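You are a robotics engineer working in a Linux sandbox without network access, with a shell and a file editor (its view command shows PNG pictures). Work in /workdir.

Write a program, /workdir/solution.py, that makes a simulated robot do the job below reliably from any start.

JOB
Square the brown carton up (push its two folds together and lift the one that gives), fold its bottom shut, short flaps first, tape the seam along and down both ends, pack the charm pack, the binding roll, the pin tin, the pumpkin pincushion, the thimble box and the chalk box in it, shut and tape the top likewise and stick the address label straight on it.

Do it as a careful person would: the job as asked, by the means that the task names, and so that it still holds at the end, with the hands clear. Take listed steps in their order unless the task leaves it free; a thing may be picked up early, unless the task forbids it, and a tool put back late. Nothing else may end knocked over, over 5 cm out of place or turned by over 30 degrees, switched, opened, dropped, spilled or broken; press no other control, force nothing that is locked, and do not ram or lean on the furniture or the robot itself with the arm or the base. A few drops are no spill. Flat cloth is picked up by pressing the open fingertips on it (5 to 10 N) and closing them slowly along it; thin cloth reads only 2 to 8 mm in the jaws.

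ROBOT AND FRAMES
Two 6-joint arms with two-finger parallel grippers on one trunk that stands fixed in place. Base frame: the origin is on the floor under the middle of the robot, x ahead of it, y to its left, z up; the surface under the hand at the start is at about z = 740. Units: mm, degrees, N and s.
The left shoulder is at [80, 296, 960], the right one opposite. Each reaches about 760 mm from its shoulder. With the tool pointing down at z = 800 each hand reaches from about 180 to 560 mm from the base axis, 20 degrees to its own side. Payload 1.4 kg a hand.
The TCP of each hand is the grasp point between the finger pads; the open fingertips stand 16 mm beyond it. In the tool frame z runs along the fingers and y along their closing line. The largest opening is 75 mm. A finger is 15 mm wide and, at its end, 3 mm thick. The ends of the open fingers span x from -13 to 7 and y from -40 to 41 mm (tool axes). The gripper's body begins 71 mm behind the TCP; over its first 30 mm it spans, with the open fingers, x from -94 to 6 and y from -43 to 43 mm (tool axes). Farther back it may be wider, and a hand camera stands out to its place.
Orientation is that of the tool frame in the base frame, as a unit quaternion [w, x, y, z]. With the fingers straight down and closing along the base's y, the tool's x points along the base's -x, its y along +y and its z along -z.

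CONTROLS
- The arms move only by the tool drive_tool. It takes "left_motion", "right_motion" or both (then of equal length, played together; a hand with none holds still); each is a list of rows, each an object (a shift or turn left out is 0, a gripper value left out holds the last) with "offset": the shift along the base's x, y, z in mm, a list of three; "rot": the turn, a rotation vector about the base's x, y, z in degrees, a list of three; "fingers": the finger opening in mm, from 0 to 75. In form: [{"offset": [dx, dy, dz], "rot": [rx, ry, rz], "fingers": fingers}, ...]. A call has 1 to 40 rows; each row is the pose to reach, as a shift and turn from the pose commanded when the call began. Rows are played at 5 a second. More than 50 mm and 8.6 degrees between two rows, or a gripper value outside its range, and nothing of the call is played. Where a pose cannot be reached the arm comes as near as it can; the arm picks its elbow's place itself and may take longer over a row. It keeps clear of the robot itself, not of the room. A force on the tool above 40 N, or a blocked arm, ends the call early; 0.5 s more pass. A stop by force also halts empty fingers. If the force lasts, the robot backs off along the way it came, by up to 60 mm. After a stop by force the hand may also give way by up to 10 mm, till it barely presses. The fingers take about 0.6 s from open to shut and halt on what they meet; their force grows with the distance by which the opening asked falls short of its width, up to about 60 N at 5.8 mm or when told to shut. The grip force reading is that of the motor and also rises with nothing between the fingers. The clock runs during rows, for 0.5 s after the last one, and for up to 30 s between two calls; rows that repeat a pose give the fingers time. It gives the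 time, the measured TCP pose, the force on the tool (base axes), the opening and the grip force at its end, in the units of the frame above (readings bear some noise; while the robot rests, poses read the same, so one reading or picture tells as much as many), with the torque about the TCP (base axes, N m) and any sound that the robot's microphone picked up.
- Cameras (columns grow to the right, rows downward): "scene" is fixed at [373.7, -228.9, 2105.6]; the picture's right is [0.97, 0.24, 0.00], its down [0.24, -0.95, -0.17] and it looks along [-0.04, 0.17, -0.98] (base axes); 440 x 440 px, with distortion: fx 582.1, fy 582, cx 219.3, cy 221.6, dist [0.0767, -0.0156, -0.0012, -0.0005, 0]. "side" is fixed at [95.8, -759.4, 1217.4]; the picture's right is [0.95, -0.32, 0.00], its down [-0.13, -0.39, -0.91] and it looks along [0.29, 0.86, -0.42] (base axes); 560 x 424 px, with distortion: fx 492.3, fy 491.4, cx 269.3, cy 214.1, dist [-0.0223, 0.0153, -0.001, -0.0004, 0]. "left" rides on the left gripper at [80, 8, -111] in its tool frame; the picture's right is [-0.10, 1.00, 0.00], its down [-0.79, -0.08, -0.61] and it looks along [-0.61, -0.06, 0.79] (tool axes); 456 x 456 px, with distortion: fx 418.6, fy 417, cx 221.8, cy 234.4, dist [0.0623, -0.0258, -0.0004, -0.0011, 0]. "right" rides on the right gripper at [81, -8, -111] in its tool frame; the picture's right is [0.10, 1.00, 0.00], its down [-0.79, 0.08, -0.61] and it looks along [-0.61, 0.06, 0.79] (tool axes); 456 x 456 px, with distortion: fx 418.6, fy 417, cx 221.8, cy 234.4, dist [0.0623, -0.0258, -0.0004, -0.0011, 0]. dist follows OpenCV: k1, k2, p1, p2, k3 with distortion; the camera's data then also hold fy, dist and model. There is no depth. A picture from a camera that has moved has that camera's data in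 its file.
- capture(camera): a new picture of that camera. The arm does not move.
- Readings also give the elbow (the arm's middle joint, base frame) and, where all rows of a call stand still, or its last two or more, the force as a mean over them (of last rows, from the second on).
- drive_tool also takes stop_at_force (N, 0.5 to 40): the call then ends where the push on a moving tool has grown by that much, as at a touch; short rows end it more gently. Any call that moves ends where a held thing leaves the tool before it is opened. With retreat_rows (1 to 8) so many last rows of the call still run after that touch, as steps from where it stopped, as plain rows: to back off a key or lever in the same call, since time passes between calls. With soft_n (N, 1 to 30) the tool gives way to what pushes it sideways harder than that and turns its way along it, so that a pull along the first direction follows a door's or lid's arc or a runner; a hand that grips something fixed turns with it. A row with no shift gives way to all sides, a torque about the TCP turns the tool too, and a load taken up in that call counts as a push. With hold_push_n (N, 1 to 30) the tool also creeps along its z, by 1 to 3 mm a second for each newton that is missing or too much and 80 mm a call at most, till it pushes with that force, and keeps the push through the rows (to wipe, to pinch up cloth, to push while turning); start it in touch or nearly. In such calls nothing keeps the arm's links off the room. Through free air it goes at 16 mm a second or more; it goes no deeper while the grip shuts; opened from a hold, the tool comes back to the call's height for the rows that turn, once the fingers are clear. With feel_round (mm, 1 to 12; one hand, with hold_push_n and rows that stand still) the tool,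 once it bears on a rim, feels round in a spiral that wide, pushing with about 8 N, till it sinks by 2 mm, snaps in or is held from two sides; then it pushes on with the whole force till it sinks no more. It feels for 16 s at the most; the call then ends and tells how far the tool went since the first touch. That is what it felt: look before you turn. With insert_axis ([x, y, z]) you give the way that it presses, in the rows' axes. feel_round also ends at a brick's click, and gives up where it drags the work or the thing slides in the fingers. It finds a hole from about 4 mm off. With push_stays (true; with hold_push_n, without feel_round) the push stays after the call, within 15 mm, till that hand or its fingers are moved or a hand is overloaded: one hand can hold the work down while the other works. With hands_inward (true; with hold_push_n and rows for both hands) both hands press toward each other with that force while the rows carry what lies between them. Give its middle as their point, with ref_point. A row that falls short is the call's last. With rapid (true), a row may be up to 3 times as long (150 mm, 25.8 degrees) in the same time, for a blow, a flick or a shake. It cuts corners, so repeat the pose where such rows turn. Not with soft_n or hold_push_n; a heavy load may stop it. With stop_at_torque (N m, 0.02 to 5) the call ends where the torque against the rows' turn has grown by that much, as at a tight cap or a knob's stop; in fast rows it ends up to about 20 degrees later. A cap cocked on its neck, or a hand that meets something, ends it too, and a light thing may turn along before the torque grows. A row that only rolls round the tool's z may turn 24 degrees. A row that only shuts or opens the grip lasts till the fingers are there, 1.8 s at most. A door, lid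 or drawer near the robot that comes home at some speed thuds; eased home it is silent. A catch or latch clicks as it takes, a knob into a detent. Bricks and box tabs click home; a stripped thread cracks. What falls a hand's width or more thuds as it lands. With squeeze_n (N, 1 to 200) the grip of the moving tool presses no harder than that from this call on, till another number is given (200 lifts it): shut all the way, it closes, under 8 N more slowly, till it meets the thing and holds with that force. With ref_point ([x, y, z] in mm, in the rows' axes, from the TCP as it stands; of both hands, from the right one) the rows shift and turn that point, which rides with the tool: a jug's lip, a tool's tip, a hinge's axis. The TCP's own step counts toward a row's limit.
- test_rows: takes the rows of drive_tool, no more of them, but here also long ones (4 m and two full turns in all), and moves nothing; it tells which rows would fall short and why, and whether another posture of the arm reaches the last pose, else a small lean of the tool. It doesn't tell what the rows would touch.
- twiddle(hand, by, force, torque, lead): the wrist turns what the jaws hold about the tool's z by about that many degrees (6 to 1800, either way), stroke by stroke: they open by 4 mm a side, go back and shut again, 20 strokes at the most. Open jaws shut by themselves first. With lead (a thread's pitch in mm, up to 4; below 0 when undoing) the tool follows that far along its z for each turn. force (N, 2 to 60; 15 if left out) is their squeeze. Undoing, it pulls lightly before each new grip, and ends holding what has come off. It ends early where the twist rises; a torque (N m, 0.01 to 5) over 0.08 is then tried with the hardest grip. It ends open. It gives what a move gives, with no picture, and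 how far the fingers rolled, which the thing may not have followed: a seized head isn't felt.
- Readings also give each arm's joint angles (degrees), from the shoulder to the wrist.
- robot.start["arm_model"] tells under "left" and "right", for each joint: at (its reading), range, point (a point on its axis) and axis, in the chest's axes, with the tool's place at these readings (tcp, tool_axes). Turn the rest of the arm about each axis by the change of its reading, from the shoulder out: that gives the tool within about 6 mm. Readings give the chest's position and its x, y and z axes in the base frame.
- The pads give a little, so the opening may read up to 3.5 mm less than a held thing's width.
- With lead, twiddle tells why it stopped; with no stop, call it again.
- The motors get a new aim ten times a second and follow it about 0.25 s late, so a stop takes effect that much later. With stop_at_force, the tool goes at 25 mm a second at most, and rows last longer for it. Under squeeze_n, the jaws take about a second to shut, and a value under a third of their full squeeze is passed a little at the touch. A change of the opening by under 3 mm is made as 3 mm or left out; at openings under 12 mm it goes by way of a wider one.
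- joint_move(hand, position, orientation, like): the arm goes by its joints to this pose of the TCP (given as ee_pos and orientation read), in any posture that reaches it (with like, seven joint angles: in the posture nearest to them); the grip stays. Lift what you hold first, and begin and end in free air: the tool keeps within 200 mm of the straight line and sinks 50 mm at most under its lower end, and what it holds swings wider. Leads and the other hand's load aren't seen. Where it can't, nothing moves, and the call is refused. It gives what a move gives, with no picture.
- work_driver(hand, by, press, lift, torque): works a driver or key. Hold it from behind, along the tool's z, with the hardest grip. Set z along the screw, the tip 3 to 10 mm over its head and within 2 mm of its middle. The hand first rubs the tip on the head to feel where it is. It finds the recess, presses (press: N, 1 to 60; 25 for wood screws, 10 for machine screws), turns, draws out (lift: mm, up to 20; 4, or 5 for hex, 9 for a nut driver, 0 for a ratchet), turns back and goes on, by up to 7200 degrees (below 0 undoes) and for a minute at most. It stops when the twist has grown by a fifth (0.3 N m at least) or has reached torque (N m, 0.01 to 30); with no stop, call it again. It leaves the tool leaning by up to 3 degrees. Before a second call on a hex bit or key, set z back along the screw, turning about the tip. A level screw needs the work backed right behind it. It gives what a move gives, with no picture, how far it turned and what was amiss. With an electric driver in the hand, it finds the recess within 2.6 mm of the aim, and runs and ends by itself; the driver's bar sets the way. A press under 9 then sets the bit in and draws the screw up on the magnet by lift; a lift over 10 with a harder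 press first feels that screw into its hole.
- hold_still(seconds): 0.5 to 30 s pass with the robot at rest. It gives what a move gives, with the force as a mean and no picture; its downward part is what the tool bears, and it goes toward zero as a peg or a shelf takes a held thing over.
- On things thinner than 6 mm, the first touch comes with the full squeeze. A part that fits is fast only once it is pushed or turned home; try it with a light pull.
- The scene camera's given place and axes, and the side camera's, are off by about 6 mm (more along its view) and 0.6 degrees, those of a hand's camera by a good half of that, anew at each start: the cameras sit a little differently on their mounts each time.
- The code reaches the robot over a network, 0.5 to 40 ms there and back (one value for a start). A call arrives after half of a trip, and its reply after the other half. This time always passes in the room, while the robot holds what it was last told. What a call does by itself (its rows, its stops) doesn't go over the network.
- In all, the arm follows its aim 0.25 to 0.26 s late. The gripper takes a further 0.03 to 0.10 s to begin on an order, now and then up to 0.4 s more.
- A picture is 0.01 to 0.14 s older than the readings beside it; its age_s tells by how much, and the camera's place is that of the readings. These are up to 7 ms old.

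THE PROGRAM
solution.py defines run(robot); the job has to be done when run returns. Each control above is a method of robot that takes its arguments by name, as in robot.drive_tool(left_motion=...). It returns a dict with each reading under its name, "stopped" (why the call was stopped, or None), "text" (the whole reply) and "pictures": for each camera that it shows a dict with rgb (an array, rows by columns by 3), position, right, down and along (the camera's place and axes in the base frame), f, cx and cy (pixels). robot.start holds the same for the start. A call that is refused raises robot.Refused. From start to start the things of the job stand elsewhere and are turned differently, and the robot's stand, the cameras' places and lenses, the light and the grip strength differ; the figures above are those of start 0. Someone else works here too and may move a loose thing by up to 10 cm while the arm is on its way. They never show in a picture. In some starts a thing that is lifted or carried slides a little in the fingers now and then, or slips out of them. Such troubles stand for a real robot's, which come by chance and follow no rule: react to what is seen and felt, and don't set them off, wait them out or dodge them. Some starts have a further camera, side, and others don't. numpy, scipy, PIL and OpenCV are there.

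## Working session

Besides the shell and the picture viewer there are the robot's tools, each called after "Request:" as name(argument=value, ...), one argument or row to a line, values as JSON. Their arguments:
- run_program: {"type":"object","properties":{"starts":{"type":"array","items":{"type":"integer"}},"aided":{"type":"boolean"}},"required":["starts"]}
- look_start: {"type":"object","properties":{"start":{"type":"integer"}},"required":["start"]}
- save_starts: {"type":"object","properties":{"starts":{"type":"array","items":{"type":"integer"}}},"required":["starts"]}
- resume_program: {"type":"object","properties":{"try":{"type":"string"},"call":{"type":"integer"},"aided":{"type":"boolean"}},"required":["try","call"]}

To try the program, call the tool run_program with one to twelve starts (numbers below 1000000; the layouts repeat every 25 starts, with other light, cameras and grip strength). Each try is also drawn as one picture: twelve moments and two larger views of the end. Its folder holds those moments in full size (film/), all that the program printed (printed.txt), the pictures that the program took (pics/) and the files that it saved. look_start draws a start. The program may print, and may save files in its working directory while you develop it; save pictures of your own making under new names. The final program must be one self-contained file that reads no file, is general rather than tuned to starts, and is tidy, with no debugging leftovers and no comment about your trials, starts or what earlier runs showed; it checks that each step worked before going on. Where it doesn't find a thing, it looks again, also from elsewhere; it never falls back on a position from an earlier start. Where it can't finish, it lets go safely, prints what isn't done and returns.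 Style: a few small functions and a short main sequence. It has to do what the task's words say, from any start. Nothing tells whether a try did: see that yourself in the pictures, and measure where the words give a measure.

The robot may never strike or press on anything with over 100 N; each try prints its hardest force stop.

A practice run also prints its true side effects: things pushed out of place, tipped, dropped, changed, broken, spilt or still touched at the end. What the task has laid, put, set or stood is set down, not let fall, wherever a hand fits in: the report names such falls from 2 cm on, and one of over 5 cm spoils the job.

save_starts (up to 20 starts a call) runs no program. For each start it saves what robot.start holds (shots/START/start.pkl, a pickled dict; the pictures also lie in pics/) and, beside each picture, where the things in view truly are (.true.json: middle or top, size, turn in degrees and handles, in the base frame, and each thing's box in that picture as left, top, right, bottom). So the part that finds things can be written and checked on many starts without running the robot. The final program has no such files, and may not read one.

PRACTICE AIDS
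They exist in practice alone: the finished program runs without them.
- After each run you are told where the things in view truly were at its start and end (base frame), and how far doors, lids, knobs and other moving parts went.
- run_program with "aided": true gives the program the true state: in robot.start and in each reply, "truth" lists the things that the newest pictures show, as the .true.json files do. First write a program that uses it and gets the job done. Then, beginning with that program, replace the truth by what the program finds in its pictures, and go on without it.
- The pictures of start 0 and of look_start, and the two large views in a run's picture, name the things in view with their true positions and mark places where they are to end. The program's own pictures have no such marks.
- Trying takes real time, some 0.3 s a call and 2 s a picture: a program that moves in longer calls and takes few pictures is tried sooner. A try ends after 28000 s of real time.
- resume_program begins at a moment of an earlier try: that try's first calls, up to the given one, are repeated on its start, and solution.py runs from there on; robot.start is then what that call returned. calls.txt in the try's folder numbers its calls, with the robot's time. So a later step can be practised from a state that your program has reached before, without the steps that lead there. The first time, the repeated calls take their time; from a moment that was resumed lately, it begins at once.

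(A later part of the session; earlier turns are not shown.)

```bash
cd /workdir; cat src/things.py; sed -n 330,500p src/carton.py
```

```text
# ---------------------------------------------------------------- the things on the table

RED = like((1.1, 0.1, 0), (0.62, 0.3, 9))
SLATE = like((0.11, 0.3, -0.8), (0.13, 0.22, 1.0))
WHITE = like((0.17, 0.17, 0.65), (0.17, 0.25, 0.7))
PALETTE = dict(table=(0, 0.02, -0.1), teal=(-0.36, 0.06, -0.1), green=(0, -0.45, -0.3), grey=(0.12, 0.23, -0.1),
               white=(0.19, 0.13, 0.5), tan=(0.28, -0.14, 0), purple=(0.46, 0.58, -0.8), pink=(0.5, 0.11, 0),
               orange=(0.66, -0.46, -0.2), red=(1.15, 0.14, -0.9))
REACH = np.any([np.linalg.norm((GRID - shoulder(hand))[..., :2], axis=2) < 800 for hand in SIDE], axis=0)
ROUND = np.array([(cos(a), sin(a), z) for z in (-1, 1) for a in range(0, 360, 30)])
SQUARE = np.tile(CUBE, (3, 1))
PLUMP = np.array([(r * cos(a), r * sin(a), z) for r, z in ((0.65, -1), (1, -0.5), (1, 0.25), (0.6, 0.85)) for a in range(0, 360, 30)])
GOODS = {  # form, size, and the percentages of its colours
    "pumpkin pincushion": (PLUMP, (51, 51, 32), dict(orange=92, green=4, tan=4)),
    "chalk box": (CUBE, (66, 42, 20), dict(white=54, pink=23, red=23)),
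    "thimble box": (CUBE, (36, 36, 32), dict(purple=40, white=38, grey=14, table=8)),
    "binding roll": (ROUND, (52, 52, 38), dict(green=44, tan=40, table=13, white=3)),
    "charm pack": (CUBE, (55, 55, 24), dict(tan=48, grey=31, white=21)),
    "pin tin": (ROUND, (50, 50, 21), dict(white=48, table=21, grey=19, teal=12))}


def placed(numbers):
    """The frame on the table at an x, a y and a yaw."""
    return upright((*numbers[:2], TABLE), numbers[2])


def part(form, centre, size):
    return form * np.array(size) / 2 + centre


def rigid(*parts):
    """The shape of a thing that is made of these convex parts."""
    return lambda numbers: placed(numbers) * np.array(parts)


FLAT = rigid(part(CUBE, (0, 70, 3), (242, 200, 6)), part(CUBE, (0, -70, 10), (242, 200, 5)), part(CUBE, (0, 0, 4), (234, 338, 6)))
GUN = rigid(part(SQUARE, (-90.5, -17, 29), (127, 22, 30)), part(ROUND, (34, 10, 54), (72, 72, 2)))
LABEL = rigid(part(CUBE, (0, 0, 75), (90, 56, 0.4)))
BULK = dict(  # the centres and sizes of the blocks that each thing fills
    carton=[((0, 0, 6), (242, 340, 12))],
    gun=[((-90, -17, 29), (128, 24, 30)), ((34, 10, 29), (108, 80, 58)), ((34, 10, 29), (80, 108, 58)), ((117, -22, 28), (76, 82, 56))],
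    label=[((37.5, 0, 38), (118, 120, 76)), ((0, 0, 75), (100, 66, 12))],
    **{name: [(size[2] / 2 * Z, size)] for name, (_, size, _) in GOODS.items()})


def bulk(name, frame):
    return [Block(frame * Pose(centre), size) for centre, size in BULK[name]]


def note(g, name, frame):
    g.frames[name], g.things[name] = frame, bulk(name, frame)
    return frame


def solids(blocks):
    return [block.corners for block in blocks]


def filled(colours):
    """The tone of anything but bare table, with each edge halfway up its blur."""
    apart = np.linalg.norm((colours - np.float32((0, 0.01, -0.1))) / np.float32((0.085, 0.16, 1.6)), axis=2)
    tones = np.clip(2.5 * (apart / np.maximum(1, 0.42 * cv2.dilate(apart, disc(3))) - 1), -1, 1)
    return cv2.morphologyEx(tones, cv2.MORPH_CLOSE, disc(2))


def card(colours):
    """The tone of brown card, from its dark inside to its grey sheen."""
    red, blue, light = np.moveaxis(colours, -1, 0)
    return np.minimum(3 - np.abs(red + 0.45 * blue - 0.32) / 0.06, 3.6 - 20 * blue - 5 * light.clip(0.2, None)).clip(-1, 1)


def likeness(views, mix, height, radius, hidden):
    """For each place on the table, how well the colours round it match a mix, up to 1."""
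    shares = 1e-3
    for view in views:
        colours = view.sample(view.colours, GRID + height * Z).reshape(-1, 3)
        nearest = cdist(colours, list(PALETTE.values()), "sqeuclidean", w=(1, 1, 0.02)).argmin(1).reshape(GRID.shape[:2])
        shares = shares + np.eye(len(PALETTE))[nearest] * view.shows(GRID + height * Z, hidden)[..., None]
    shares = np.abs(cv2.filter2D(shares, -1, disc(radius // 4)))
    return np.sqrt(shares / shares.sum(2, keepdims=True)) @ np.sqrt([mix.get(colour, 0) / 100 for colour in PALETTE])


def ever(views, tone):
    """The places on the table that some picture shows in a tone."""
    return np.any([view.sample(view.free & (tone(view.colours) > 0), GRID) > 0.5 for view in views], axis=0)


def patches(places):
    """The connected patches of a map, less its specks, the largest first."""
    count, numbers = cv2.connectedComponents(cv2.morphologyEx(np.uint8(places), cv2.MORPH_OPEN, disc(2)))
    return sorted((numbers == number for number in range(1, count)), key=np.sum, reverse=True)


def map_clutter(g, views, bare):
    """Notes whatever else stands on the table; what is large and white is a leaning board."""
    g.things["clutter"], g.things["boards"], white = [], [], ever(views, WHITE)
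    seen = np.any([view.shows(GRID, solids(g.blocks() + BODY[2:3]), 4) > 0.99 for view in views], axis=0)
    for lump in patches(seen & ~bare & (clearance(g, g.blocks()) > 10)):
        if white[lump].sum() > 500 + 0.5 * lump.sum():
            foot = patches(lump & (np.cumsum(lump, 0) < 8))[0]
            centre, size, yaw = cv2.minAreaRect(np.float32(GRID[foot][:, :2]))
            face = placed((*centre, wrap(yaw + 90 * np.argmin(size), 180))) * Pose(-min(size) / 2 * X, rotmat(30 * Y))
            g.things["boards"].append(Block(face * Pose((31, 0, 150)), (64, max(size) + 6, 310)))
        else:
            for band in np.array_split(GRID[lump], 1 + lump.sum() // 800):
                centre, size, yaw = cv2.minAreaRect(np.float32(band[:, :2]))
                g.things["clutter"].append(Block(placed((*centre, yaw)) + 20 * Z, (*size, 40)))


def find(g, views, name, tone, shape, height, yaws, within=True, least=0.2):
    """The x, y and yaw of a thing, and its contrast there; that is 0 if the pictures do not show it."""
    hidden = solids(g.blocks(name, "clutter"))
    numbers, rating = spot(views, tone, shape, height, yaws, hidden, g.table & REACH & within)
    for spread, grain in ((10, 1.2), (4, 0.6)):
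        numbers, contrast = fit(views, tone, shape, numbers, spread * vec(1, 1, 1.5 * (len(yaws) > 1)), hidden, grain)
    log(name, numbers, "%.2f %.2f" % (rating, contrast))
    return numbers, contrast * (rating > least and contrast > 0.15)


def find_flat(g, views):
    """The frame of the flat carton, with y toward the fold where its short panel lies on top."""
    numbers, contrast = find(g, views, "carton", card, FLAT, 8, range(-90, 90, 6))
    if contrast:
        slots = placed(numbers) * np.array([[(x, y + across, 10) for x in (-105, -85, -65, 65, 85, 105) for y in (30, -30)]
                                            for across in range(-7, 8)])
        darkness = 0
        for view in views:
            light = view.sample(view.colours[..., 2], slots)
            darkness += (np.median(light, 0) - light.min(0)) * (view.shows(slots, ()).min(0) > 0.99)
        return note(g, "carton", placed(numbers + 180 * Z * darkness.reshape(-1, 2).sum(0).argmax()))


def find_gun(g, views):
    """The frame of the tape gun, with x from its handle to its roller."""
    numbers, contrast = find(g, views, "gun", RED, GUN, 48, range(0, 360, 8))
    if contrast:
        return note(g, "gun", placed(numbers))


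def find_label(g, views):
    """The frame under the label, with x from its free end onto the feeder."""
    likely = likeness(views, dict(grey=50, white=50), 75, 50, solids(g.blocks("label", "clutter"))) > 0.75
    numbers, contrast = find(g, views, "label", WHITE, LABEL, 75, range(0, 180, 8), likely, 0.45)
    if contrast:
        ends = placed(numbers) * np.array([[(x, y, 75) for x in (70, -70)] for y in range(-50, 51, 10)])
        slate = sum(view.sample(SLATE(view.colours) * view.free, ends).sum(0) for view in views)
        return note(g, "label", placed(numbers + 180 * Z * slate.argmax()))


def find_lying(g, views, name, tipping, within, least):
    """The contrast and the frame of a good that is tipped by a rotation vector."""
    form, size, _ = GOODS[name]
    middle, R = size[2] / 2 * Z, rotmat(tipping)
    height = abs(R[2] @ size) / 2
    rest = Pose(height * Z - R @ middle, R)
    yaws = range(0, 180, 10) if form is CUBE or tipping.any() else (0,)
    numbers, contrast = find(g, views, name, filled, rigid(rest * part(form, middle, size)), height, yaws, within, least)
    return contrast * (1 - norm(tipping) / 600), placed(numbers) * rest


def find_good(g, views, name):
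    """The frame under one of the goods. One that has been handled may have fallen on another side, of other colours."""
    form, size, mix = GOODS[name]
    likely = likeness(views, mix, 16, 26, solids(g.blocks(*GOODS, "clutter"))) * (g.table & REACH)
    finds = [find_lying(g, views, name, 0 * Z, likely > max(0.85, likely.max() - 0.03), 0.2)]
    if name in g.homes and finds[0][0] < 0.4:
        tippings = [0 * Z] + [90 * axis for axis, height in ((X, size[1]), (Y, size[0])) if height > 1.2 * size[2]]
        near = (clearance(g, g.blocks(name)) > 10) & (away(g.things[name][0].pose.p) < 250)
        finds += [find_lying(g, views, name, tipping, near, 0.3) for tipping in tippings[:2 + (form is CUBE)]]
    contrast, frame = max(finds, key=lambda pair: pair[0])
    if contrast:
        return note(g, name, frame)


FINDERS = dict(carton=find_flat, gun=find_gun, label=find_label, **{name: functools.partial(find_good, name=name) for name in GOODS})


def take_stock(g, views):
    """Maps the table and notes the frames of all things, with None for those that the pictures do not show."""
    bare = ever(views, lambda colours: -filled(colours))
    wide = np.uint8(sum(patch for patch in patches(bare) if patch.sum() > 500))
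    g.table = cv2.fillConvexPoly(wide, cv2.convexHull(cv2.findNonZero(wide)), 1)
    g.frames = {name: finder(g, views) for name, finder in FINDERS.items()}
    map_clutter(g, views, bare)


def locate(g, name):
    """Looks for a thing where it was last seen, then from other sides and all over the table; gives its frame."""
    brink = GRID[g.table > 0][:, 0].min()
    last = np.mean(solids(g.things[name]), (0, 1)) if name in g.things else vec(brink + 200, 0, TABLE)
    nearer, views = min(SIDE, key=lambda hand: norm(last - shoulder(hand))), []
    for point, turn in [(last, 0), (last, 40), *((vec(brink + 200, y, TABLE), 0) for y in (200, -100, -450))]:
        views += look(g, point, SIDE if views or name == "carton" else [nearer], turn)
        frame = FINDERS[name](g, views)
        if frame is not None:
            return frame
    raise Failed(f"the {name} is not to be seen")


def notice_moves(g, views):
    """Finds the loose things anew where the pictures show bare table in their place."""
    for name in ("gun", "label", *GOODS):
        if name in g.things and g.frames[name] and not packed(g, name):
            block, hidden = g.things[name][0], solids(g.blocks(name, "clutter"))
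            points = block.pose * (0.5 * ROUND * block.half)[None]
            if sum((view.shows(points, hidden) * view.sample(filled(view.colours), points)).mean() for view in views) < -0.3:
                log("MOVED", name)
                g.frames[name] = FINDERS[name](g, views)


def on_table(g, points):
    i, j = np.int32((points - GRID[0, 0])[:, :2].T / 4 + 0.5)
    return g.table[i.clip(0, len(GRID) - 1), j.clip(0, GRID.shape[1] - 1)].all()


def clearance(g, blocks, brink=0):
    """For each place, the mm to the nearest block, or to so far beyond the table's edge."""
    free = cv2.dilate(g.table, disc(brink // 4))
    for solid in solids(blocks):
        cv2.fillConvexPoly(free, cv2.convexHull(np.int32((solid - GRID[0, 0])[:, 1::-1] / 4 + 0.5)), 0)
    return 4 * cv2.distanceTransform(free, cv2.DIST_L2, 5)


def away(point):
    """For each place, the mm along the table to a point."""
    return np.linalg.norm(GRID[..., :2] - point[:2], axis=2)


def bare_place(g, hand):
    """Brings a hand over a place where it sees nothing on the table; gives its pose with the fingertips down there."""
    for _ in range(4):
        handy = np.minimum(clearance(g, g.blocks()), 60) - np.abs(away(shoulder(hand)) - 390) / 6 - np.abs(GRID[..., 1]) / 20
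        place = GRID.reshape(-1, 3)[handy.argmax()]
        pose, _ = best((tip(place, R) for R in attitudes(hand, place, (10, 25, 40))), lambda p: [room(g.arms[hand], p, 0, g.blocks())])
        travel(g, hand, pose * Pose(-75 * Z))
        log("bare", place, "%.2f" % ever([View(g, hand)], filled)[away(place) < 32].mean())
        if ever([View(g, hand)], filled)[away(place) < 32].mean() < 0.06:
            return pose
        g.things["clutter"].append(Block(Pose(place), (80, 80, 80)))
    raise Failed("there is no bare place on the table")


def touch_table(g, hand):
    """Sets a hand's fingertips on the table; gives the arm and its joint angles there."""
    arm, pose = g.arms[hand], bare_place(g, hand)
    g.grip(**{hand: 0})
    g.move(**{hand: pose + 20 * Z})
    hanging = arm.lag[2]
    for depth in range(-10, 40, 5):
        g.move(speed=25, **{hand: pose + -depth * Z})
        if arm.lag[2] < hanging - 12:
            touch = arm, arm.q
            g.move(**{hand: pose + 100 * Z})
            travel(g, hand, PARK[hand], 75)
            return touch
    raise Failed(f"the {hand} hand does not feel the table")


def get_ready(g):
    """Calibrates the arms and the cameras, and finds the things."""
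    views = survey(g)
    pairs = matches(views)
    calibrate(g, views, pairs)
    take_stock(g, views)
    g.play({hand: [(PARK[hand], 0 * Z)] for hand in SIDE})
    calibrate(g, views, pairs, [touch_table(g, hand) for hand in SIDE])
    take_stock(g, views)
    for name in ("gun", "label"):
        if not g.frames[name]:
            locate(g, name)
            pose = each.flap(k, each.flaps[k]) * pinching(carton, k, along, R) * Pose(-out * Z)
            yield room(g.arms[hand], pose, 45, g.blocks("carton"), np.delete(each.blocks(), 3 * k + 1).tolist())

    options = [(hand, k, s * along * (1 - k), carton.leaning(-90 * s, lean)) for hand, s in SIDE.items() for k in (FAR, NEAR)
               for along, lean in ((0, 0), (30, 20), (45, 35), (70, 52), (82, 66), (82, 74)) if lean < 40 or carton.flaps[2 - int(s)] > 60]
    (hand, k, *hold), rating = best(options, rate)
    log("bring back", *carton.rim.gap(there.rim), hand, k, hold[0], rating)
    if rating < 2 and np.all(carton.rim.gap(there.rim) < vec(34, 11)):
        return carton
    check(rating > -4, "no hand can fetch the carton back")
    held = take_flap(g, hand, k, *hold)
    g.move(speed=50, **{hand: there.rim * carton.rim.inv() * held(carton.flaps[k]) + 2 * Z})
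    leave_flap(g, hand)
    return track(g, there)


def fold_short_flap(g, k):
    """Bends a short flap in by the right hand's grip, then pushes it past level with the upper finger till its crease has set."""
    carton, s = bring_back(g), 2 - k
    if carton.flaps[k] > 60:
        return
    held = take_flap(g, "right", k, 20 * s, carton.leaning(carton.skew, 20))

    def pressing(angle, width=48):
        R = held(np.interp(angle, (52, 75, 126), (52, 40, 14))).R
        return tip(carton.flap(k, angle) * vec(2, 20 * s, 47), R) * Pose(-width / 2 * s * Y)

    g.move(spin=25, push=dict(right=-3 * Z), right=[held(angle) for angle in np.linspace(carton.flaps[k], 52, 4)])
    believe(g, carton.folded({k: 25}))
    g.right.point = FINGERTIPS + 24 * s * Y
    g.move(push=dict(right=-6 * Z), right=held(52))
    state(g, "bent", True)
    for angle, width, force in ((55, 32, 6), (70, 48, 4)):
        g.move(push=dict(right=-force * Z), fingers=dict(right=width), right=pressing(angle, width))
    state(g, "opened", True)
    for angle in (85, 100, 112, 125):
        g.lead("right", [pressing(angle)], [-unit(carton.flap(k, angle).R[:, 0] + 2 * Z)])
        state(g, "crease %d %.0f" % (angle, norm(g.right.push)), angle > 120)
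        if norm(g.right.push) < 12:
            believe(g, carton.folded({k: 50}))
    check(g.carton.flaps[k] > 25, "the short flap jams")
    g.wait(12)
    g.move(speed=60, right=[pressing(112), pressing(85), pressing(85) + 75 * Z])
    g.right.point = FINGERTIPS
    check(track(g, carton.folded({k: 72}), carton.folded({k: 10}), trust=0.07).flaps[k] > 60, "the short flap does not stay folded")


def bridge(g):
    """Holds both short flaps down under the backs of the right fingers; gives the pose from which the hand came."""
    carton, keel = g.carton, vec(-52, 0, -13)
    above, *pressing = (Pose(carton.rim * vec(-4, 0, height), rotmat(-15 * carton.rim.R[:, 1]) @ carton.leaning(-90, lean)) * Pose(-keel)
                        for height, lean in ((80, -24), (25, -35), (10, -35), (-4, -35)))
    travel(g, "right", above, 0)
    g.right.point = keel
    g.lead("right", pressing, near=3)
    state(g, "bridge %.0f" % norm(g.right.push), True)
    return above


def fold_long_flap(g, k):
    """Bends a long flap in by the left hand's grip, over the short ones, and holds it till its crease has set."""
    carton = bring_back(g)
    above = bridge(g) if max(carton.flaps[::2]) < 25 else None
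    held = take_flap(g, "left", k, 82 * (1 - k), carton.leaning(-90, 72 if k == FAR else 66))

    def wrist_up(angle):
        """The hand on the flap, with its wrist raised where it would otherwise be aimed at the robot's body."""
        poses = [tip(held(angle) * FINGERTIPS, rotmat(rise * carton.rim.R[:, 0]) @ held(angle).R) for rise in range(0, 19, 3)]
        return max(poses, key=lambda pose: min(4, g.left.margin(pose), off_body(g.left, g.left.command(pose, -8 * Z))))

    g.move(spin=25, push=dict(left=-8 * Z), left=[held(angle) for angle in np.linspace(carton.flaps[k], 38, 3)])
    believe(g, carton.folded({k: 20}))
    state(g, "half", True)
    check(g.left.width < 9, "the long flap jams on the short ones")
    if above:
        g.move(speed=80, right=above)
        g.right.point, g.right.idle = FINGERTIPS, True
    g.move(spin=25, push=dict(left=-8 * Z), left=[wrist_up(53), wrist_up(66), wrist_up(79)])
    state(g, "bent w%d" % g.left.width, True)
    g.wait(15)
    g.move(push=dict(left=-3 * Z), left=[wrist_up(62), held(45)])
    leave_flap(g, "left")
    check(track(g, carton.folded({k: 43}), bent=[k]).flaps[k] > 30, "the long flap does not stay folded")


# ---------------------------------------------------------------- standing up and turning over

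def lay_down(g):
    """Clamps the taped carton between the open left fingers and the right fingertips, and turns it onto its far wall."""
    if g.carton.foot:
        return
    carton, ground, hub = g.carton, g.spot * upright(-20 * X, -12), Pose((-20, 0, -52))
    hubs = [carton.rim * hub]
    hubs += [ground * Pose((a / 3, 0, 121 * cos(a) + 94 * sin(a) + 3 * sin(2 * a)), rotmat(a * Y)) for a in range(0, 91, 15)]
    turning = [carton.but(rim=frame * hub.inv()).blocks() for frame in hubs]
    choices = dict(left=[(12 - pitch / 2, rotmat(spin * Y) @ axes(-Y, -Z) @ rotmat(pitch * Y))
                         for spin in range(-75, 31, 15) for pitch in range(0, 21, 5)],
                   right=[(12 * R[:, 2] @ ground.R[:, 1], R)
                          for R in attitudes("right", ground.p, range(32, 91, 8), range(0, 121, 8), range(-105, 106, 15))])

    def way(hand, R):
        stations = [(hubs[0], 135), *((frame, 105) for frame in hubs), (hubs[-1], 135)]
        return [tip(frame * (SIDE[hand] * y * Y), frame.R @ R if hand == "left" else R) for frame, y in stations]

    def rate(hand, option):
        yield option[0]
        for pose, blocks in zip(way(hand, option[1]), [turning[0], *turning, turning[-1]]):
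            yield room(g.arms[hand], pose, 70 * (hand == "left"), g.blocks("carton"), blocks)

    ways = {}
    for hand in SIDE:
        (_, R), rating = best(choices[hand], functools.partial(rate, hand))
        log("flank", _, np.round((R if hand == "left" else ground.R.T @ R)[1] * 10), rating)
        check(rating > -3, "there is no room beside the carton")
        ways[hand] = way(hand, R)
        travel(g, hand, ways[hand][0], 70 * (hand == "left"))
    lying = Carton(hubs[-1] * hub.inv() * Pose(-104 * Z, rotmat(180 * Y)), foot=90)
    believe(g, carton, lying)
    g.move(speed=40, **{hand: poses[1] for hand, poses in ways.items()})
    for force, first, last in ((4, 1, 3), (8, 2, 6), (8, 6, -1)):
        push = {hand: -force * s * ground.R[:, 1] for hand, s in SIDE.items()}
        g.move(speed=40, spin=20, push=push, **{hand: poses[first:last] for hand, poses in ways.items()})
        state(g, "rolled", True)
    g.move(speed=60, **{hand: poses[-2:] for hand, poses in ways.items()})
    check(track(g, lying, carton, skew=0).foot, "the carton has not rolled over")


def stand_up(g):
    """Raises the lying carton by its upper flap and stands it on the work spot."""
    if g.carton.stands:
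        return
    carton, body = g.carton, Pose((74, 0, g.carton.height))
    standing = carton.but(rim=g.spot + carton.height * Z)
    start, end = carton.rim * (Pose(R=rotmat(-90 * Y)) * body).inv(), g.spot * Pose(-74 * X)

    def way(pitch, slant, camera):
        R = axes(vec(0, sin(slant), -cos(slant)), camera * vec(0, cos(slant), sin(slant)))

        def hold(ground, tilt, deep=28, ahead=0, below=25):
            """The hand on the flap of the tilted carton, by how deep in and how far below it the lower finger is."""
            edge = ground * Pose(R=rotmat((tilt - 90) * Y)) * body * Pose((72, 0, 70))
            return edge * Pose((-below, 0, -deep), rotmat(ahead * Y)) * tip(25 * X, R)

        return [hold(start, 0, -30, pitch, 12), hold(start, 0, 13, pitch, 16), hold(start, pitch / 2, 21, pitch / 2, 2), hold(start, pitch),
                *(hold(start.toward(end, s) + 32 * Z, pitch + (72 - pitch) * s) for s in (0, 0.33, 0.67, 1)), hold(end + Z, 72),
                hold(end, 90, 30, -18, 29), hold(end, 90, -15, -18, 29)]

    def rate(option):
        hand, pitch, slant, camera = option
        yield 20 - abs(slant) / 8 - (pitch - 30) / 2
        for k, pose in enumerate(way(pitch, slant, camera)):
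            yield room(g.arms[hand], pose, 50, g.blocks("carton"), carton.blocks()[3:] if k < 2 else ())

    (hand, *choice), rating = best(itertools.product(SIDE, (30, 40, 50), range(-70, 71, 10), (1, -1)), rate)
    poses = way(*choice)
    log("stand", hand[0], *choice, rating)
    check(rating > 0, "no hand can raise the carton")
    park(g, OTHER[hand])
    travel(g, hand, poses[0], 50)
    g.move(speed=60, **{hand: poses[1:4]})
    g.grip(rows=4, squeeze=30, **{hand: 0})
    state(g, "gripped", True)
    check(g.arms[hand].width > 1, "the flap is not in the fingers")
    believe(g, standing, carton)
    g.move(speed=80, **{hand: poses[4:9]})
    g.grip(**{hand: 35})
    g.move(speed=60, **{hand: poses[9:]})
    check(track(g, standing, carton).stands, "the carton does not stand")
```

```bash
cd /workdir; cat src/goods.py
```

```text
# ---------------------------------------------------------------- picking up and putting down

LIFT = 35 * Z  # so far a thing goes straight up and down, past its neighbours


def over(pose, righting=0):
    """Where a hand hovers before it comes down to a pose; a leaning hand that is righted has that pose better in sight."""
    above = pose + (70 * Z - (50 + 2 * righting) * (X + Y) * pose.R[:, 2])
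    return above * Pose(R=rotmat(righting * max(0, -pose.R[2, 0]) * Y))


def grasps(name, lean, askew=0, tilt=0):
    """Tool poses in a thing's frame that hold it by its sides; a positive lean lowers the camera."""
    turn = rotmat(askew * Z) @ rotmat(tilt * X)
    if name == "gun":
        return [Pose((-75, -17, 30), turn @ rotmat(-lean / 2 * Y) @ DOWN)]
    form, size, _ = GOODS[name]
    yaws = range(0, 360, 90 if form is CUBE else 20)
    height = 16 if form is PLUMP else size[2] - abs(tilt) / 4
    return [upright(height * Z, yaw) * Pose(R=turn @ rotmat(-lean * Y) @ DOWN) * Pose((4, 0, -8)) for yaw in yaws]


def thickness(name, grasp):
    """The width of a thing between the fingers."""
    return BULK[name][0][1][np.abs(grasp.R[:2, 1]).argmax()]


def slant(name, grasp):
    """How much wider a boxy thing is for being taken askew."""
    return 25 * np.abs(grasp.R[:2, 1]).min() * (name == "gun" or GOODS[name][0] is CUBE)


def opening(name, grasp):
    return min(75, thickness(name, grasp) + slant(name, grasp) + 22)


def holds(arm, name, grasp):
    return -11 < arm.width - thickness(name, grasp) < 7 + slant(name, grasp)


def reaching(g, hand, name, frame, grasp, blocks=()):
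    """Rates how a hand can take or leave a thing in a frame, with some further blocks in its way."""
    pose = frame * grasp
    for each in (pose, over(pose), pose + LIFT, pose.toward(over(pose), 0.5)):
        yield room(g.arms[hand], each, opening(name, grasp), [*g.blocks(name), *blocks])


def takes(g, name, frame, blocks=()):
    """The ways to take a thing that are within reach, each as a rating, a hand and a grasp."""
    for (askew, tilt), lean, hand in itertools.product(((0, 0), (-12, 0), (12, 0), (0, -12), (0, 12)), range(-30, 61, 10), SIDE):
        for grasp in grasps(name, lean, askew, tilt):
            liking = min(18 - max(lean / 5, -lean / 3) - abs(askew) / 3 - abs(tilt) / 2, 67 - thickness(name, grasp) - slant(name, grasp))
            if g.arms[hand].margin(frame * grasp) > 0:
                yield min(liking, *reaching(g, hand, name, frame, grasp, blocks)), hand, grasp


def lay_flat(g, name):
    """Turns a good that stands on its edge so far over that it settles on a face."""
    thick, others = GOODS[name][1][2], g.blocks(name)
    middle = g.things[name][0].pose
    half = middle.p[2] - TABLE

    def way(side, camera, beyond, lean):
        edge = Pose(middle * (side * thick / 2 * Z) - half * Z, axes(Z, side * middle.R[:, 2]))
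        grasp = tip(vec(-thick / 2, 0, 2 * half - 15), rotmat(lean * X) @ axes(-Z, camera * Y))
        poses = [edge * Pose(R=rotmat(share * (heading((2 * half, thick)) + beyond) * Y)) * grasp for share in (0, 0.5, 1)]
        return [poses[0] * Pose(-45 * Z), *poses, poses[-1] * Pose(-45 * Z)], edge * Pose(half * X)

    def rate(option):
        poses, landing = way(*option[1:])
        yield option[-2] - 8 - abs(option[-1]) / 5
        yield apart(bulk(name, landing), others) + 10
        yield from (room(g.arms[option[0]], pose, thick + 24, others) for pose in poses)

    (hand, *choice), rating = best(itertools.product(SIDE, (1, -1), (1, -1), (27, 15), range(-50, 51, 10)), rate)
    log("lay flat", hand, *choice, rating)
    check(rating > -6, f"there is no room to lay the {name} flat")
    poses, landing = way(*choice)
    travel(g, hand, poses[0], thick + 24)
    g.move(speed=60, **{hand: poses[1]})
    g.grip(rows=5, squeeze=10, **{hand: 0})
    g.move(speed=40, spin=25, **{hand: poses[2:4]})
    note(g, name, landing)
    g.grip(**{hand: thick + 24})
    g.move(speed=60, **{hand: [poses[4], poses[4] + LIFT]})
    g.frames[name], g.arms[hand].idle = None, True


def whereabouts(g, name):
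    """The frame of a thing on the table; a good that is seen from several sides to stand on its edge is first laid flat."""
    for _ in range(4):
        frame = g.frames[name] or locate(g, name)
        if frame.R[2, 2] < 0.9:
            frame = FINDERS[name](g, [view for turn in (-25, 25) for view in look(g, frame.p, SIDE, turn)]) or frame
        if frame.R[2, 2] > 0.9:
            return frame
        lay_flat(g, name)
    raise Failed(f"the {name} does not lie flat")


def hover(g, hand, name, grasp):
    """The pose over a thing that has it best in sight, of those from which the way down is clear."""
    def rate(above):
        yield 3
        yield room(g.arms[hand], above, opening(name, grasp), g.blocks())
        yield from (room(g.arms[hand], above.toward(pose, share), opening(name, grasp), g.blocks(name)) for share in (0.3, 0.6))

    pose = g.frames[name] * grasp
    return best((over(pose, righting) for righting in (20, 10, 0)), rate)[0]


def approach(g, name, plan):
    """Brings a hand over a thing, until a look from there shows it still in its place; gives the plan for that place."""
    seen = None
    for _ in range(5):
        frame = whereabouts(g, name)
        hand, grasp, *rest = plan(frame)
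        park(g, OTHER[hand])
        travel(g, hand, hover(g, hand, name, grasp), opening(name, grasp))
        if seen and seen.gap(frame)[0] < 15:
            return hand, grasp, *rest
        seen, g.frames[name] = frame, FINDERS[name](g, [View(g, "scene"), View(g, hand)])
        g.arms[hand].idle = True
    raise Failed(f"the {name} does not stay where it is seen")


def pick(g, name, plan):
    """Lifts a thing; plan gives the hand, the grasp and anything else for the frame in which it lies."""
    squeeze, weight = (10, 0.4) if name in GOODS else (200, 4.3)
    for _ in range(4):
        hand, grasp, *rest = approach(g, name, plan)
        arm, pose = g.arms[hand], g.frames[name] * grasp
        g.homes.setdefault(name, g.frames[name])
        g.move(speed=80, **{hand: arm.goal.toward(pose, 0.7)})
        g.move(speed=60, **{hand: pose + arm.lag.clip(-5, 5) * (X + Y)})
        if arm.pose.gap(pose)[0] < 10:
            g.grip(rows=5, squeeze=squeeze, **{hand: 0})
        state(g, "took " + name)
        if holds(arm, name, grasp):
            arm.load = weight, grasp.inv() * np.mean([centre for centre, _ in BULK[name]], 0)
            g.move(speed=80, **{hand: [pose + LIFT, over(pose)]})
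        if holds(arm, name, grasp):
            del g.things[name]
            arm.carried, arm.held, arm.idle = (name, grasp), lining(bulk(name, grasp.inv())), True
            return hand, *rest
        let_go(g, hand, opening(name, grasp))
        g.move(**{hand: over(pose)})
        g.frames[name], arm.idle = None, True
    raise Failed(f"the {name} cannot be picked up")


def let_go(g, hand, width):
    arm = g.arms[hand]
    arm.carried, arm.load, arm.held = None, (0.0, np.zeros(3)), np.zeros((0, 4))
    g.move(**{hand: arm.goal})
    g.grip(**{hand: width})


def put(g, hand, frame):
    """Sets what a hand carries down on the table."""
    name, grasp = g.arms[hand].carried
    travel(g, hand, over(frame * grasp))
    check(holds(g.arms[hand], name, grasp), f"the {name} has slipped out of the fingers")
    g.move(speed=70, **{hand: [frame * grasp + LIFT, frame * grasp]})
    note(g, name, frame)
    let_go(g, hand, opening(name, grasp))
    g.move(**{hand: over(frame * grasp)})
    g.arms[hand].idle = True


def handy(g, name, frame, blocks=()):
    return any(take[0] > 2 for take in takes(g, name, frame, blocks))


def draw_out(g, name):
    """Slides a good that is too hemmed in for a grasp into the open, under the fingertips of one hand, if there is a way."""
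    frame, others = g.frames[name], g.blocks(name)
    top, crowding = frame * (GOODS[name][1][2] * Z), min(0, apart(g.things[name], others))
    places = likeliest(np.minimum(clearance(g, others), 75) - away(top) / 3, [0], 6)

    def way(hand, step, lean, turn):
        start = tip(top, attitudes(hand, top, [lean], [turn], [turn])[0])
        return [start * Pose(-35 * Z), start, start + step, start + (step + LIFT)]

    def rate(option):
        hand, step, lean, _ = option
        yield 16 - norm(step) / 20 - lean / 20
        yield from (apart(bulk(name, frame + share * step), others) + 5 - crowding for share in (0.25, 0.5, 0.75, 1))
        yield from (room(g.arms[hand], pose, 24, others) for pose in way(*option))
        yield 50 * handy(g, name, frame + step)

    option, rating = best(itertools.product(SIDE, [place.p - frame.p for place in places], (15, 25, 35, 44), range(-60, 61, 20)), rate)
    log("draw out", name[:5], *option, rating)
    if rating > 2:
        hand, poses = option[0], way(*option)
        park(g, OTHER[hand])
        travel(g, hand, poses[0], 24)
        g.move(speed=50, **{hand: poses[1]})
        g.move(push={hand: -8 * Z}, **{hand: poses[1]})
        g.move(speed=40, push={hand: pull(poses)}, **{hand: poses[1:3]})
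        g.move(speed=80, **{hand: [g.arms[hand].pose, poses[3]]})
        g.arms[hand].idle = True
        note(g, name, frame + option[1])


def shift(g, name, frames):
    """Moves a thing to one of some frames, the best ones first."""
    def plan(frame):
        def rate(option):
            (number, there), (spare, hand, grasp) = option
            yield min(spare, 12 - 8 * number / len(frames))
            yield from reaching(g, hand, name, there, grasp)

        option, rating = best(itertools.product(enumerate(frames), takes(g, name, frame)), rate)
        if rating < -3:
            raise NoRoom(f"there is no room to move the {name}")
        (_, there), (_, hand, grasp) = option
        log("shift", name[:5], hand[0], np.round(there.p[:2]), rating)
        return hand, grasp, there

    if name in GOODS and not handy(g, name, whereabouts(g, name)):
        draw_out(g, name)
    put(g, *pick(g, name, plan))


def likeliest(liking, yaws, count=12):
    """Frames at the places that are liked best, 24 mm apart."""
    order = np.argsort(-liking[::6, ::6], axis=None)[:count]
    return [upright(place, yaw) for place in GRID[::6, ::6].reshape(-1, 3)[order] for yaw in yaws]


def clear_places(g, name, liking, count):
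    """Frames for a good at the places that are liked best, clear of the other things."""
    others = g.blocks(name)
    frames = likeliest(liking - 500 * (clearance(g, others, brink=40) < 42), range(0, 360, 30), count)
    return [frame for frame in frames if apart(bulk(name, frame), others) > 12]


def in_way(g, blocks):
    return [name for name in GOODS if name in g.things and apart(g.things[name], blocks) < 5]


def make_room(g, blocks):
    """Moves goods out of some blocks and from where the standing carton would bar them; tells whether there were any."""
    standing, moved = [Block(g.spot + 87 * Z, (170, 230, 174))], False
    for name in sorted(set(GOODS) & set(g.things), key=lambda name: g.things[name][0].pose.p[0]):
        barring = name in in_way(g, blocks)
        if barring or not handy(g, name, whereabouts(g, name), standing):
            free = np.min([clearance(g, g.blocks(name) + blocks), away(g.spot.p) - 130, away(g.things["gun"][1].pose.p) - 170], axis=0)
            liking = 3 * np.minimum(free, 56) - np.abs(away(shoulder("left")) - 380) / 4 - away(shoulder("right")) / 10
            frames = clear_places(g, name, liking - 500 * (clearance(g, blocks, brink=40) < 48), 20)
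            better = [frame for frame in frames if handy(g, name, frame, standing)]
            with contextlib.suppress(NoRoom):
                shift(g, name, better + [frame for frame in frames if barring and frame not in better])
                moved = True
    return moved


# ---------------------------------------------------------------- packing

STOWAGE = {  # in the order of packing, each good's frame over the middle of the carton's underside
    "charm pack": upright((0, 66, 7), -90), "binding roll": upright((-39, 0, 7)),
    "pin tin": upright((-39, 0, 45)), "pumpkin pincushion": upright((6, 66, 31), -90),
    "thimble box": upright((14, -66, 7), 90), "chalk box": upright((14, -62, 39), 90)}


def packed(g, name):
    return g.carton is not None and g.carton.foot > 0 and (np.abs(g.carton.rim.inv() * g.frames[name].p)[:2] < (72, 102)).all()


def stowing(g, name):
    """A good's way down from the rim frame, as deep as the right hand fits into the carton, and the lean of the grasp for that."""
    def frames(drop, turn, inset, tilt):
        frame = STOWAGE[name] * upright((inset, 0, drop - g.carton.height), turn)
        above = Pose(frame * vec(2, 0, 95 - frame.p[2]), rotmat(-tilt * Y) @ frame.R)
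        return [frame.toward(above, share) for share in (1, 0.6, 0.3, 0)]

    def rate(option):
        drop, lean, turn, inset, tilt = option
        yield 7 - drop / 3 - abs(turn) / 20 - abs(inset) / 8 + (lean - tilt) / 30
        grasp, way = grasps(name, lean)[0], [g.carton.rim * frame for frame in frames(drop, turn, inset, tilt)]
        yield from (room(g.right, frame * grasp, thickness(name, grasp) + 10, g.blocks(name)) for frame in way[::-1])
        yield apart(bulk(name, way[-1] + 10 * Z), g.things["carton"])

    options = itertools.product(range(0, 41, 2), range(0, -16, -3), (0, -10, 10, -20, 20), (0, -2, 3, 6), (0, 15))
    (drop, lean, *rest), rating = best(options, rate)
    log("stow", name[:5], drop, lean, *rest, rating)
    check(rating > -3, f"there is no room for the {name} in the carton")
    return frames(drop, *rest), lean


def fetch(g, name, lean):
    """Picks a good up with the right hand leaning so; where it lies too far off for that, it is first moved nearer."""
    def rated(frame):
        options = [grasp for grasp in grasps(name, lean) if thickness(name, grasp) < 60]
        return best(options, lambda grasp: reaching(g, "right", name, frame, grasp))

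    def plan(frame):
        grasp, rating = rated(frame)
        check(rating > -3, f"there is no room to grasp the {name}")
        return "right", grasp

    for _ in range(3):
        if rated(whereabouts(g, name))[1] > 2:
            break
        free = np.minimum(clearance(g, g.blocks(name), brink=4), clearance(g, g.things["carton"], brink=100) - 20)
        liking = 5 * np.minimum(free, 55) - np.maximum(away(shoulder("right")), 390) - away(g.frames[name].p) / 4
        shift(g, name, sorted(clear_places(g, name, liking, 40), key=lambda frame: -min(8, rated(frame)[1])))
    pick(g, name, plan)


def pack(g, name):
    """Sets a good down in its place in the carton."""
    if g.frames[name] and packed(g, name):
        return
    bring_back(g)
    way, lean = stowing(g, name)
    fetch(g, name, lean)
    rim, grasp = track(g, g.carton, hands=["left"], skew=0).rim, grasps(name, lean)[0]
    park(g, "left")
    travel(g, "right", rim * way[0] * grasp)
    g.move(speed=70, right=[rim * frame * grasp + -4 * Z for frame in way])
    state(g, "stowed %s" % np.round(g.right.lag), show=())
    check(holds(g.right, name, grasp) and g.right.lag[2] > -15, f"the {name} does not go into the carton")
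    note(g, name, rim * STOWAGE[name] + -g.carton.height * Z)
    let_go(g, "right", thickness(name, grasp) + 10)
    g.move(speed=100, right=[rim * frame * grasp for frame in way[::-1]])
    g.right.idle = True


# ---------------------------------------------------------------- the label

def see_label(g, frame, droop=0):
    """How the label lies off a frame, or hangs down from its pinched end by an angle there; None if no look shows that clearly."""
    def shape(numbers):
        hanging = Pose(-30 * X, rotmat((droop + numbers[3]) * Y)) * Pose(30 * X)
        return [frame * hanging * upright((*numbers[:2], 0), numbers[2]) * part(CUBE, 0, (90, 56, 0.4))]

    for turn in (0, 40, -40):
        numbers, contrast = fit(look(g, frame.p, ["right"], turn), WHITE, shape, np.zeros(4), (12, 12, 10, droop / 4))
        state(g, "label %s %.2f" % (numbers, contrast), show=("address label",))
        if contrast > 0.4 and norm(numbers[:2]) < 25:
            return upright((*numbers[:2], 0), numbers[2])


def peel_label(g, place):
    """Peels the label off its feeder with the left hand and holds it over its place; gives the pinch, in its frame."""
    label = locate(g, "label") + 75 * Z
    pinches = [(turn, pitch, tip(-30 * X, rotmat(turn * Z) @ rotmat(pitch * Y) @ axes(X, camera * Y)))
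               for turn in range(-60, 61, 10) for pitch in (18, 26, 34, 42) for camera in (-1, 1)]

    def rate(option):
        turn, pitch, pinch = option
        yield 15 - (abs(turn) + abs(pitch - 26)) / 6
        for frame in (label, place + 8 * Z):
            yield room(g.left, frame * pinch, 20, g.blocks("label", "carton"), g.things["label"] + g.things["carton"])

    (_, pitch, pinch), rating = best(pinches, rate)
    log("pinch", _, pitch, rating)
    check(rating > -3, "there is no room to take the label")
    travel(g, "left", label * pinch * Pose(-35 * Z), 24)
    g.move(speed=40, left=label * pinch)
    g.grip(rows=4, squeeze=15, left=0)
    g.move(speed=25, left=[label * Pose(shift) * pinch for shift in ((-10, 0, 15), (-20, 0, 70))])
    g.left.held = vec((0, 0, 45, 30), (0, 0, 75, 30))
    travel(g, "left", place * pinch + 75 * Z)
    g.left.held = np.zeros((0, 4))
    return (see_label(g, place + 75 * Z, pitch + 4) or Pose()).inv() * pinch


def stick_label(g):
    """Lays the label lengthwise on the shut carton and presses it on."""
    carton = track(g, g.carton, skew=0)
    place = carton.rim * upright((-34, 40, 2), -90)

    def dab(x, y, height):
        return tip(place * vec(x, y, height), carton.leaning(20, 25))

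    pinch = peel_label(g, place)
    g.move(speed=50, left=place * Pose(7 * Z, rotmat(-5 * Y)) * pinch)
    travel(g, "right", dab(36, 0, 45), 0)
    for x, y in ((36, 0), (0, 0), (-34, 0), *itertools.product((-34, 0, 34), (-18, 18))):
        g.move(speed=80, right=[dab(x, y, 20), dab(x, y, 1)])
        g.move(push=dict(right=-8 * Z), right=dab(x, y, 1))
        if not g.left.idle:
            state(g, "dab", True, show=("address label",))
            g.grip(left=8)
            g.move(speed=30, left=g.left.goal + place.R @ (-45, 0, 5))
            park(g, "left")
        g.move(speed=80, right=[dab(x, y, 1), dab(x, y, 20)])
    laid = see_label(g, track(g, carton, skew=0).rim * carton.rim.inv() * place)
    check(laid and laid.gap(Pose())[1] < 6, "the label does not lie straight on the carton")
```

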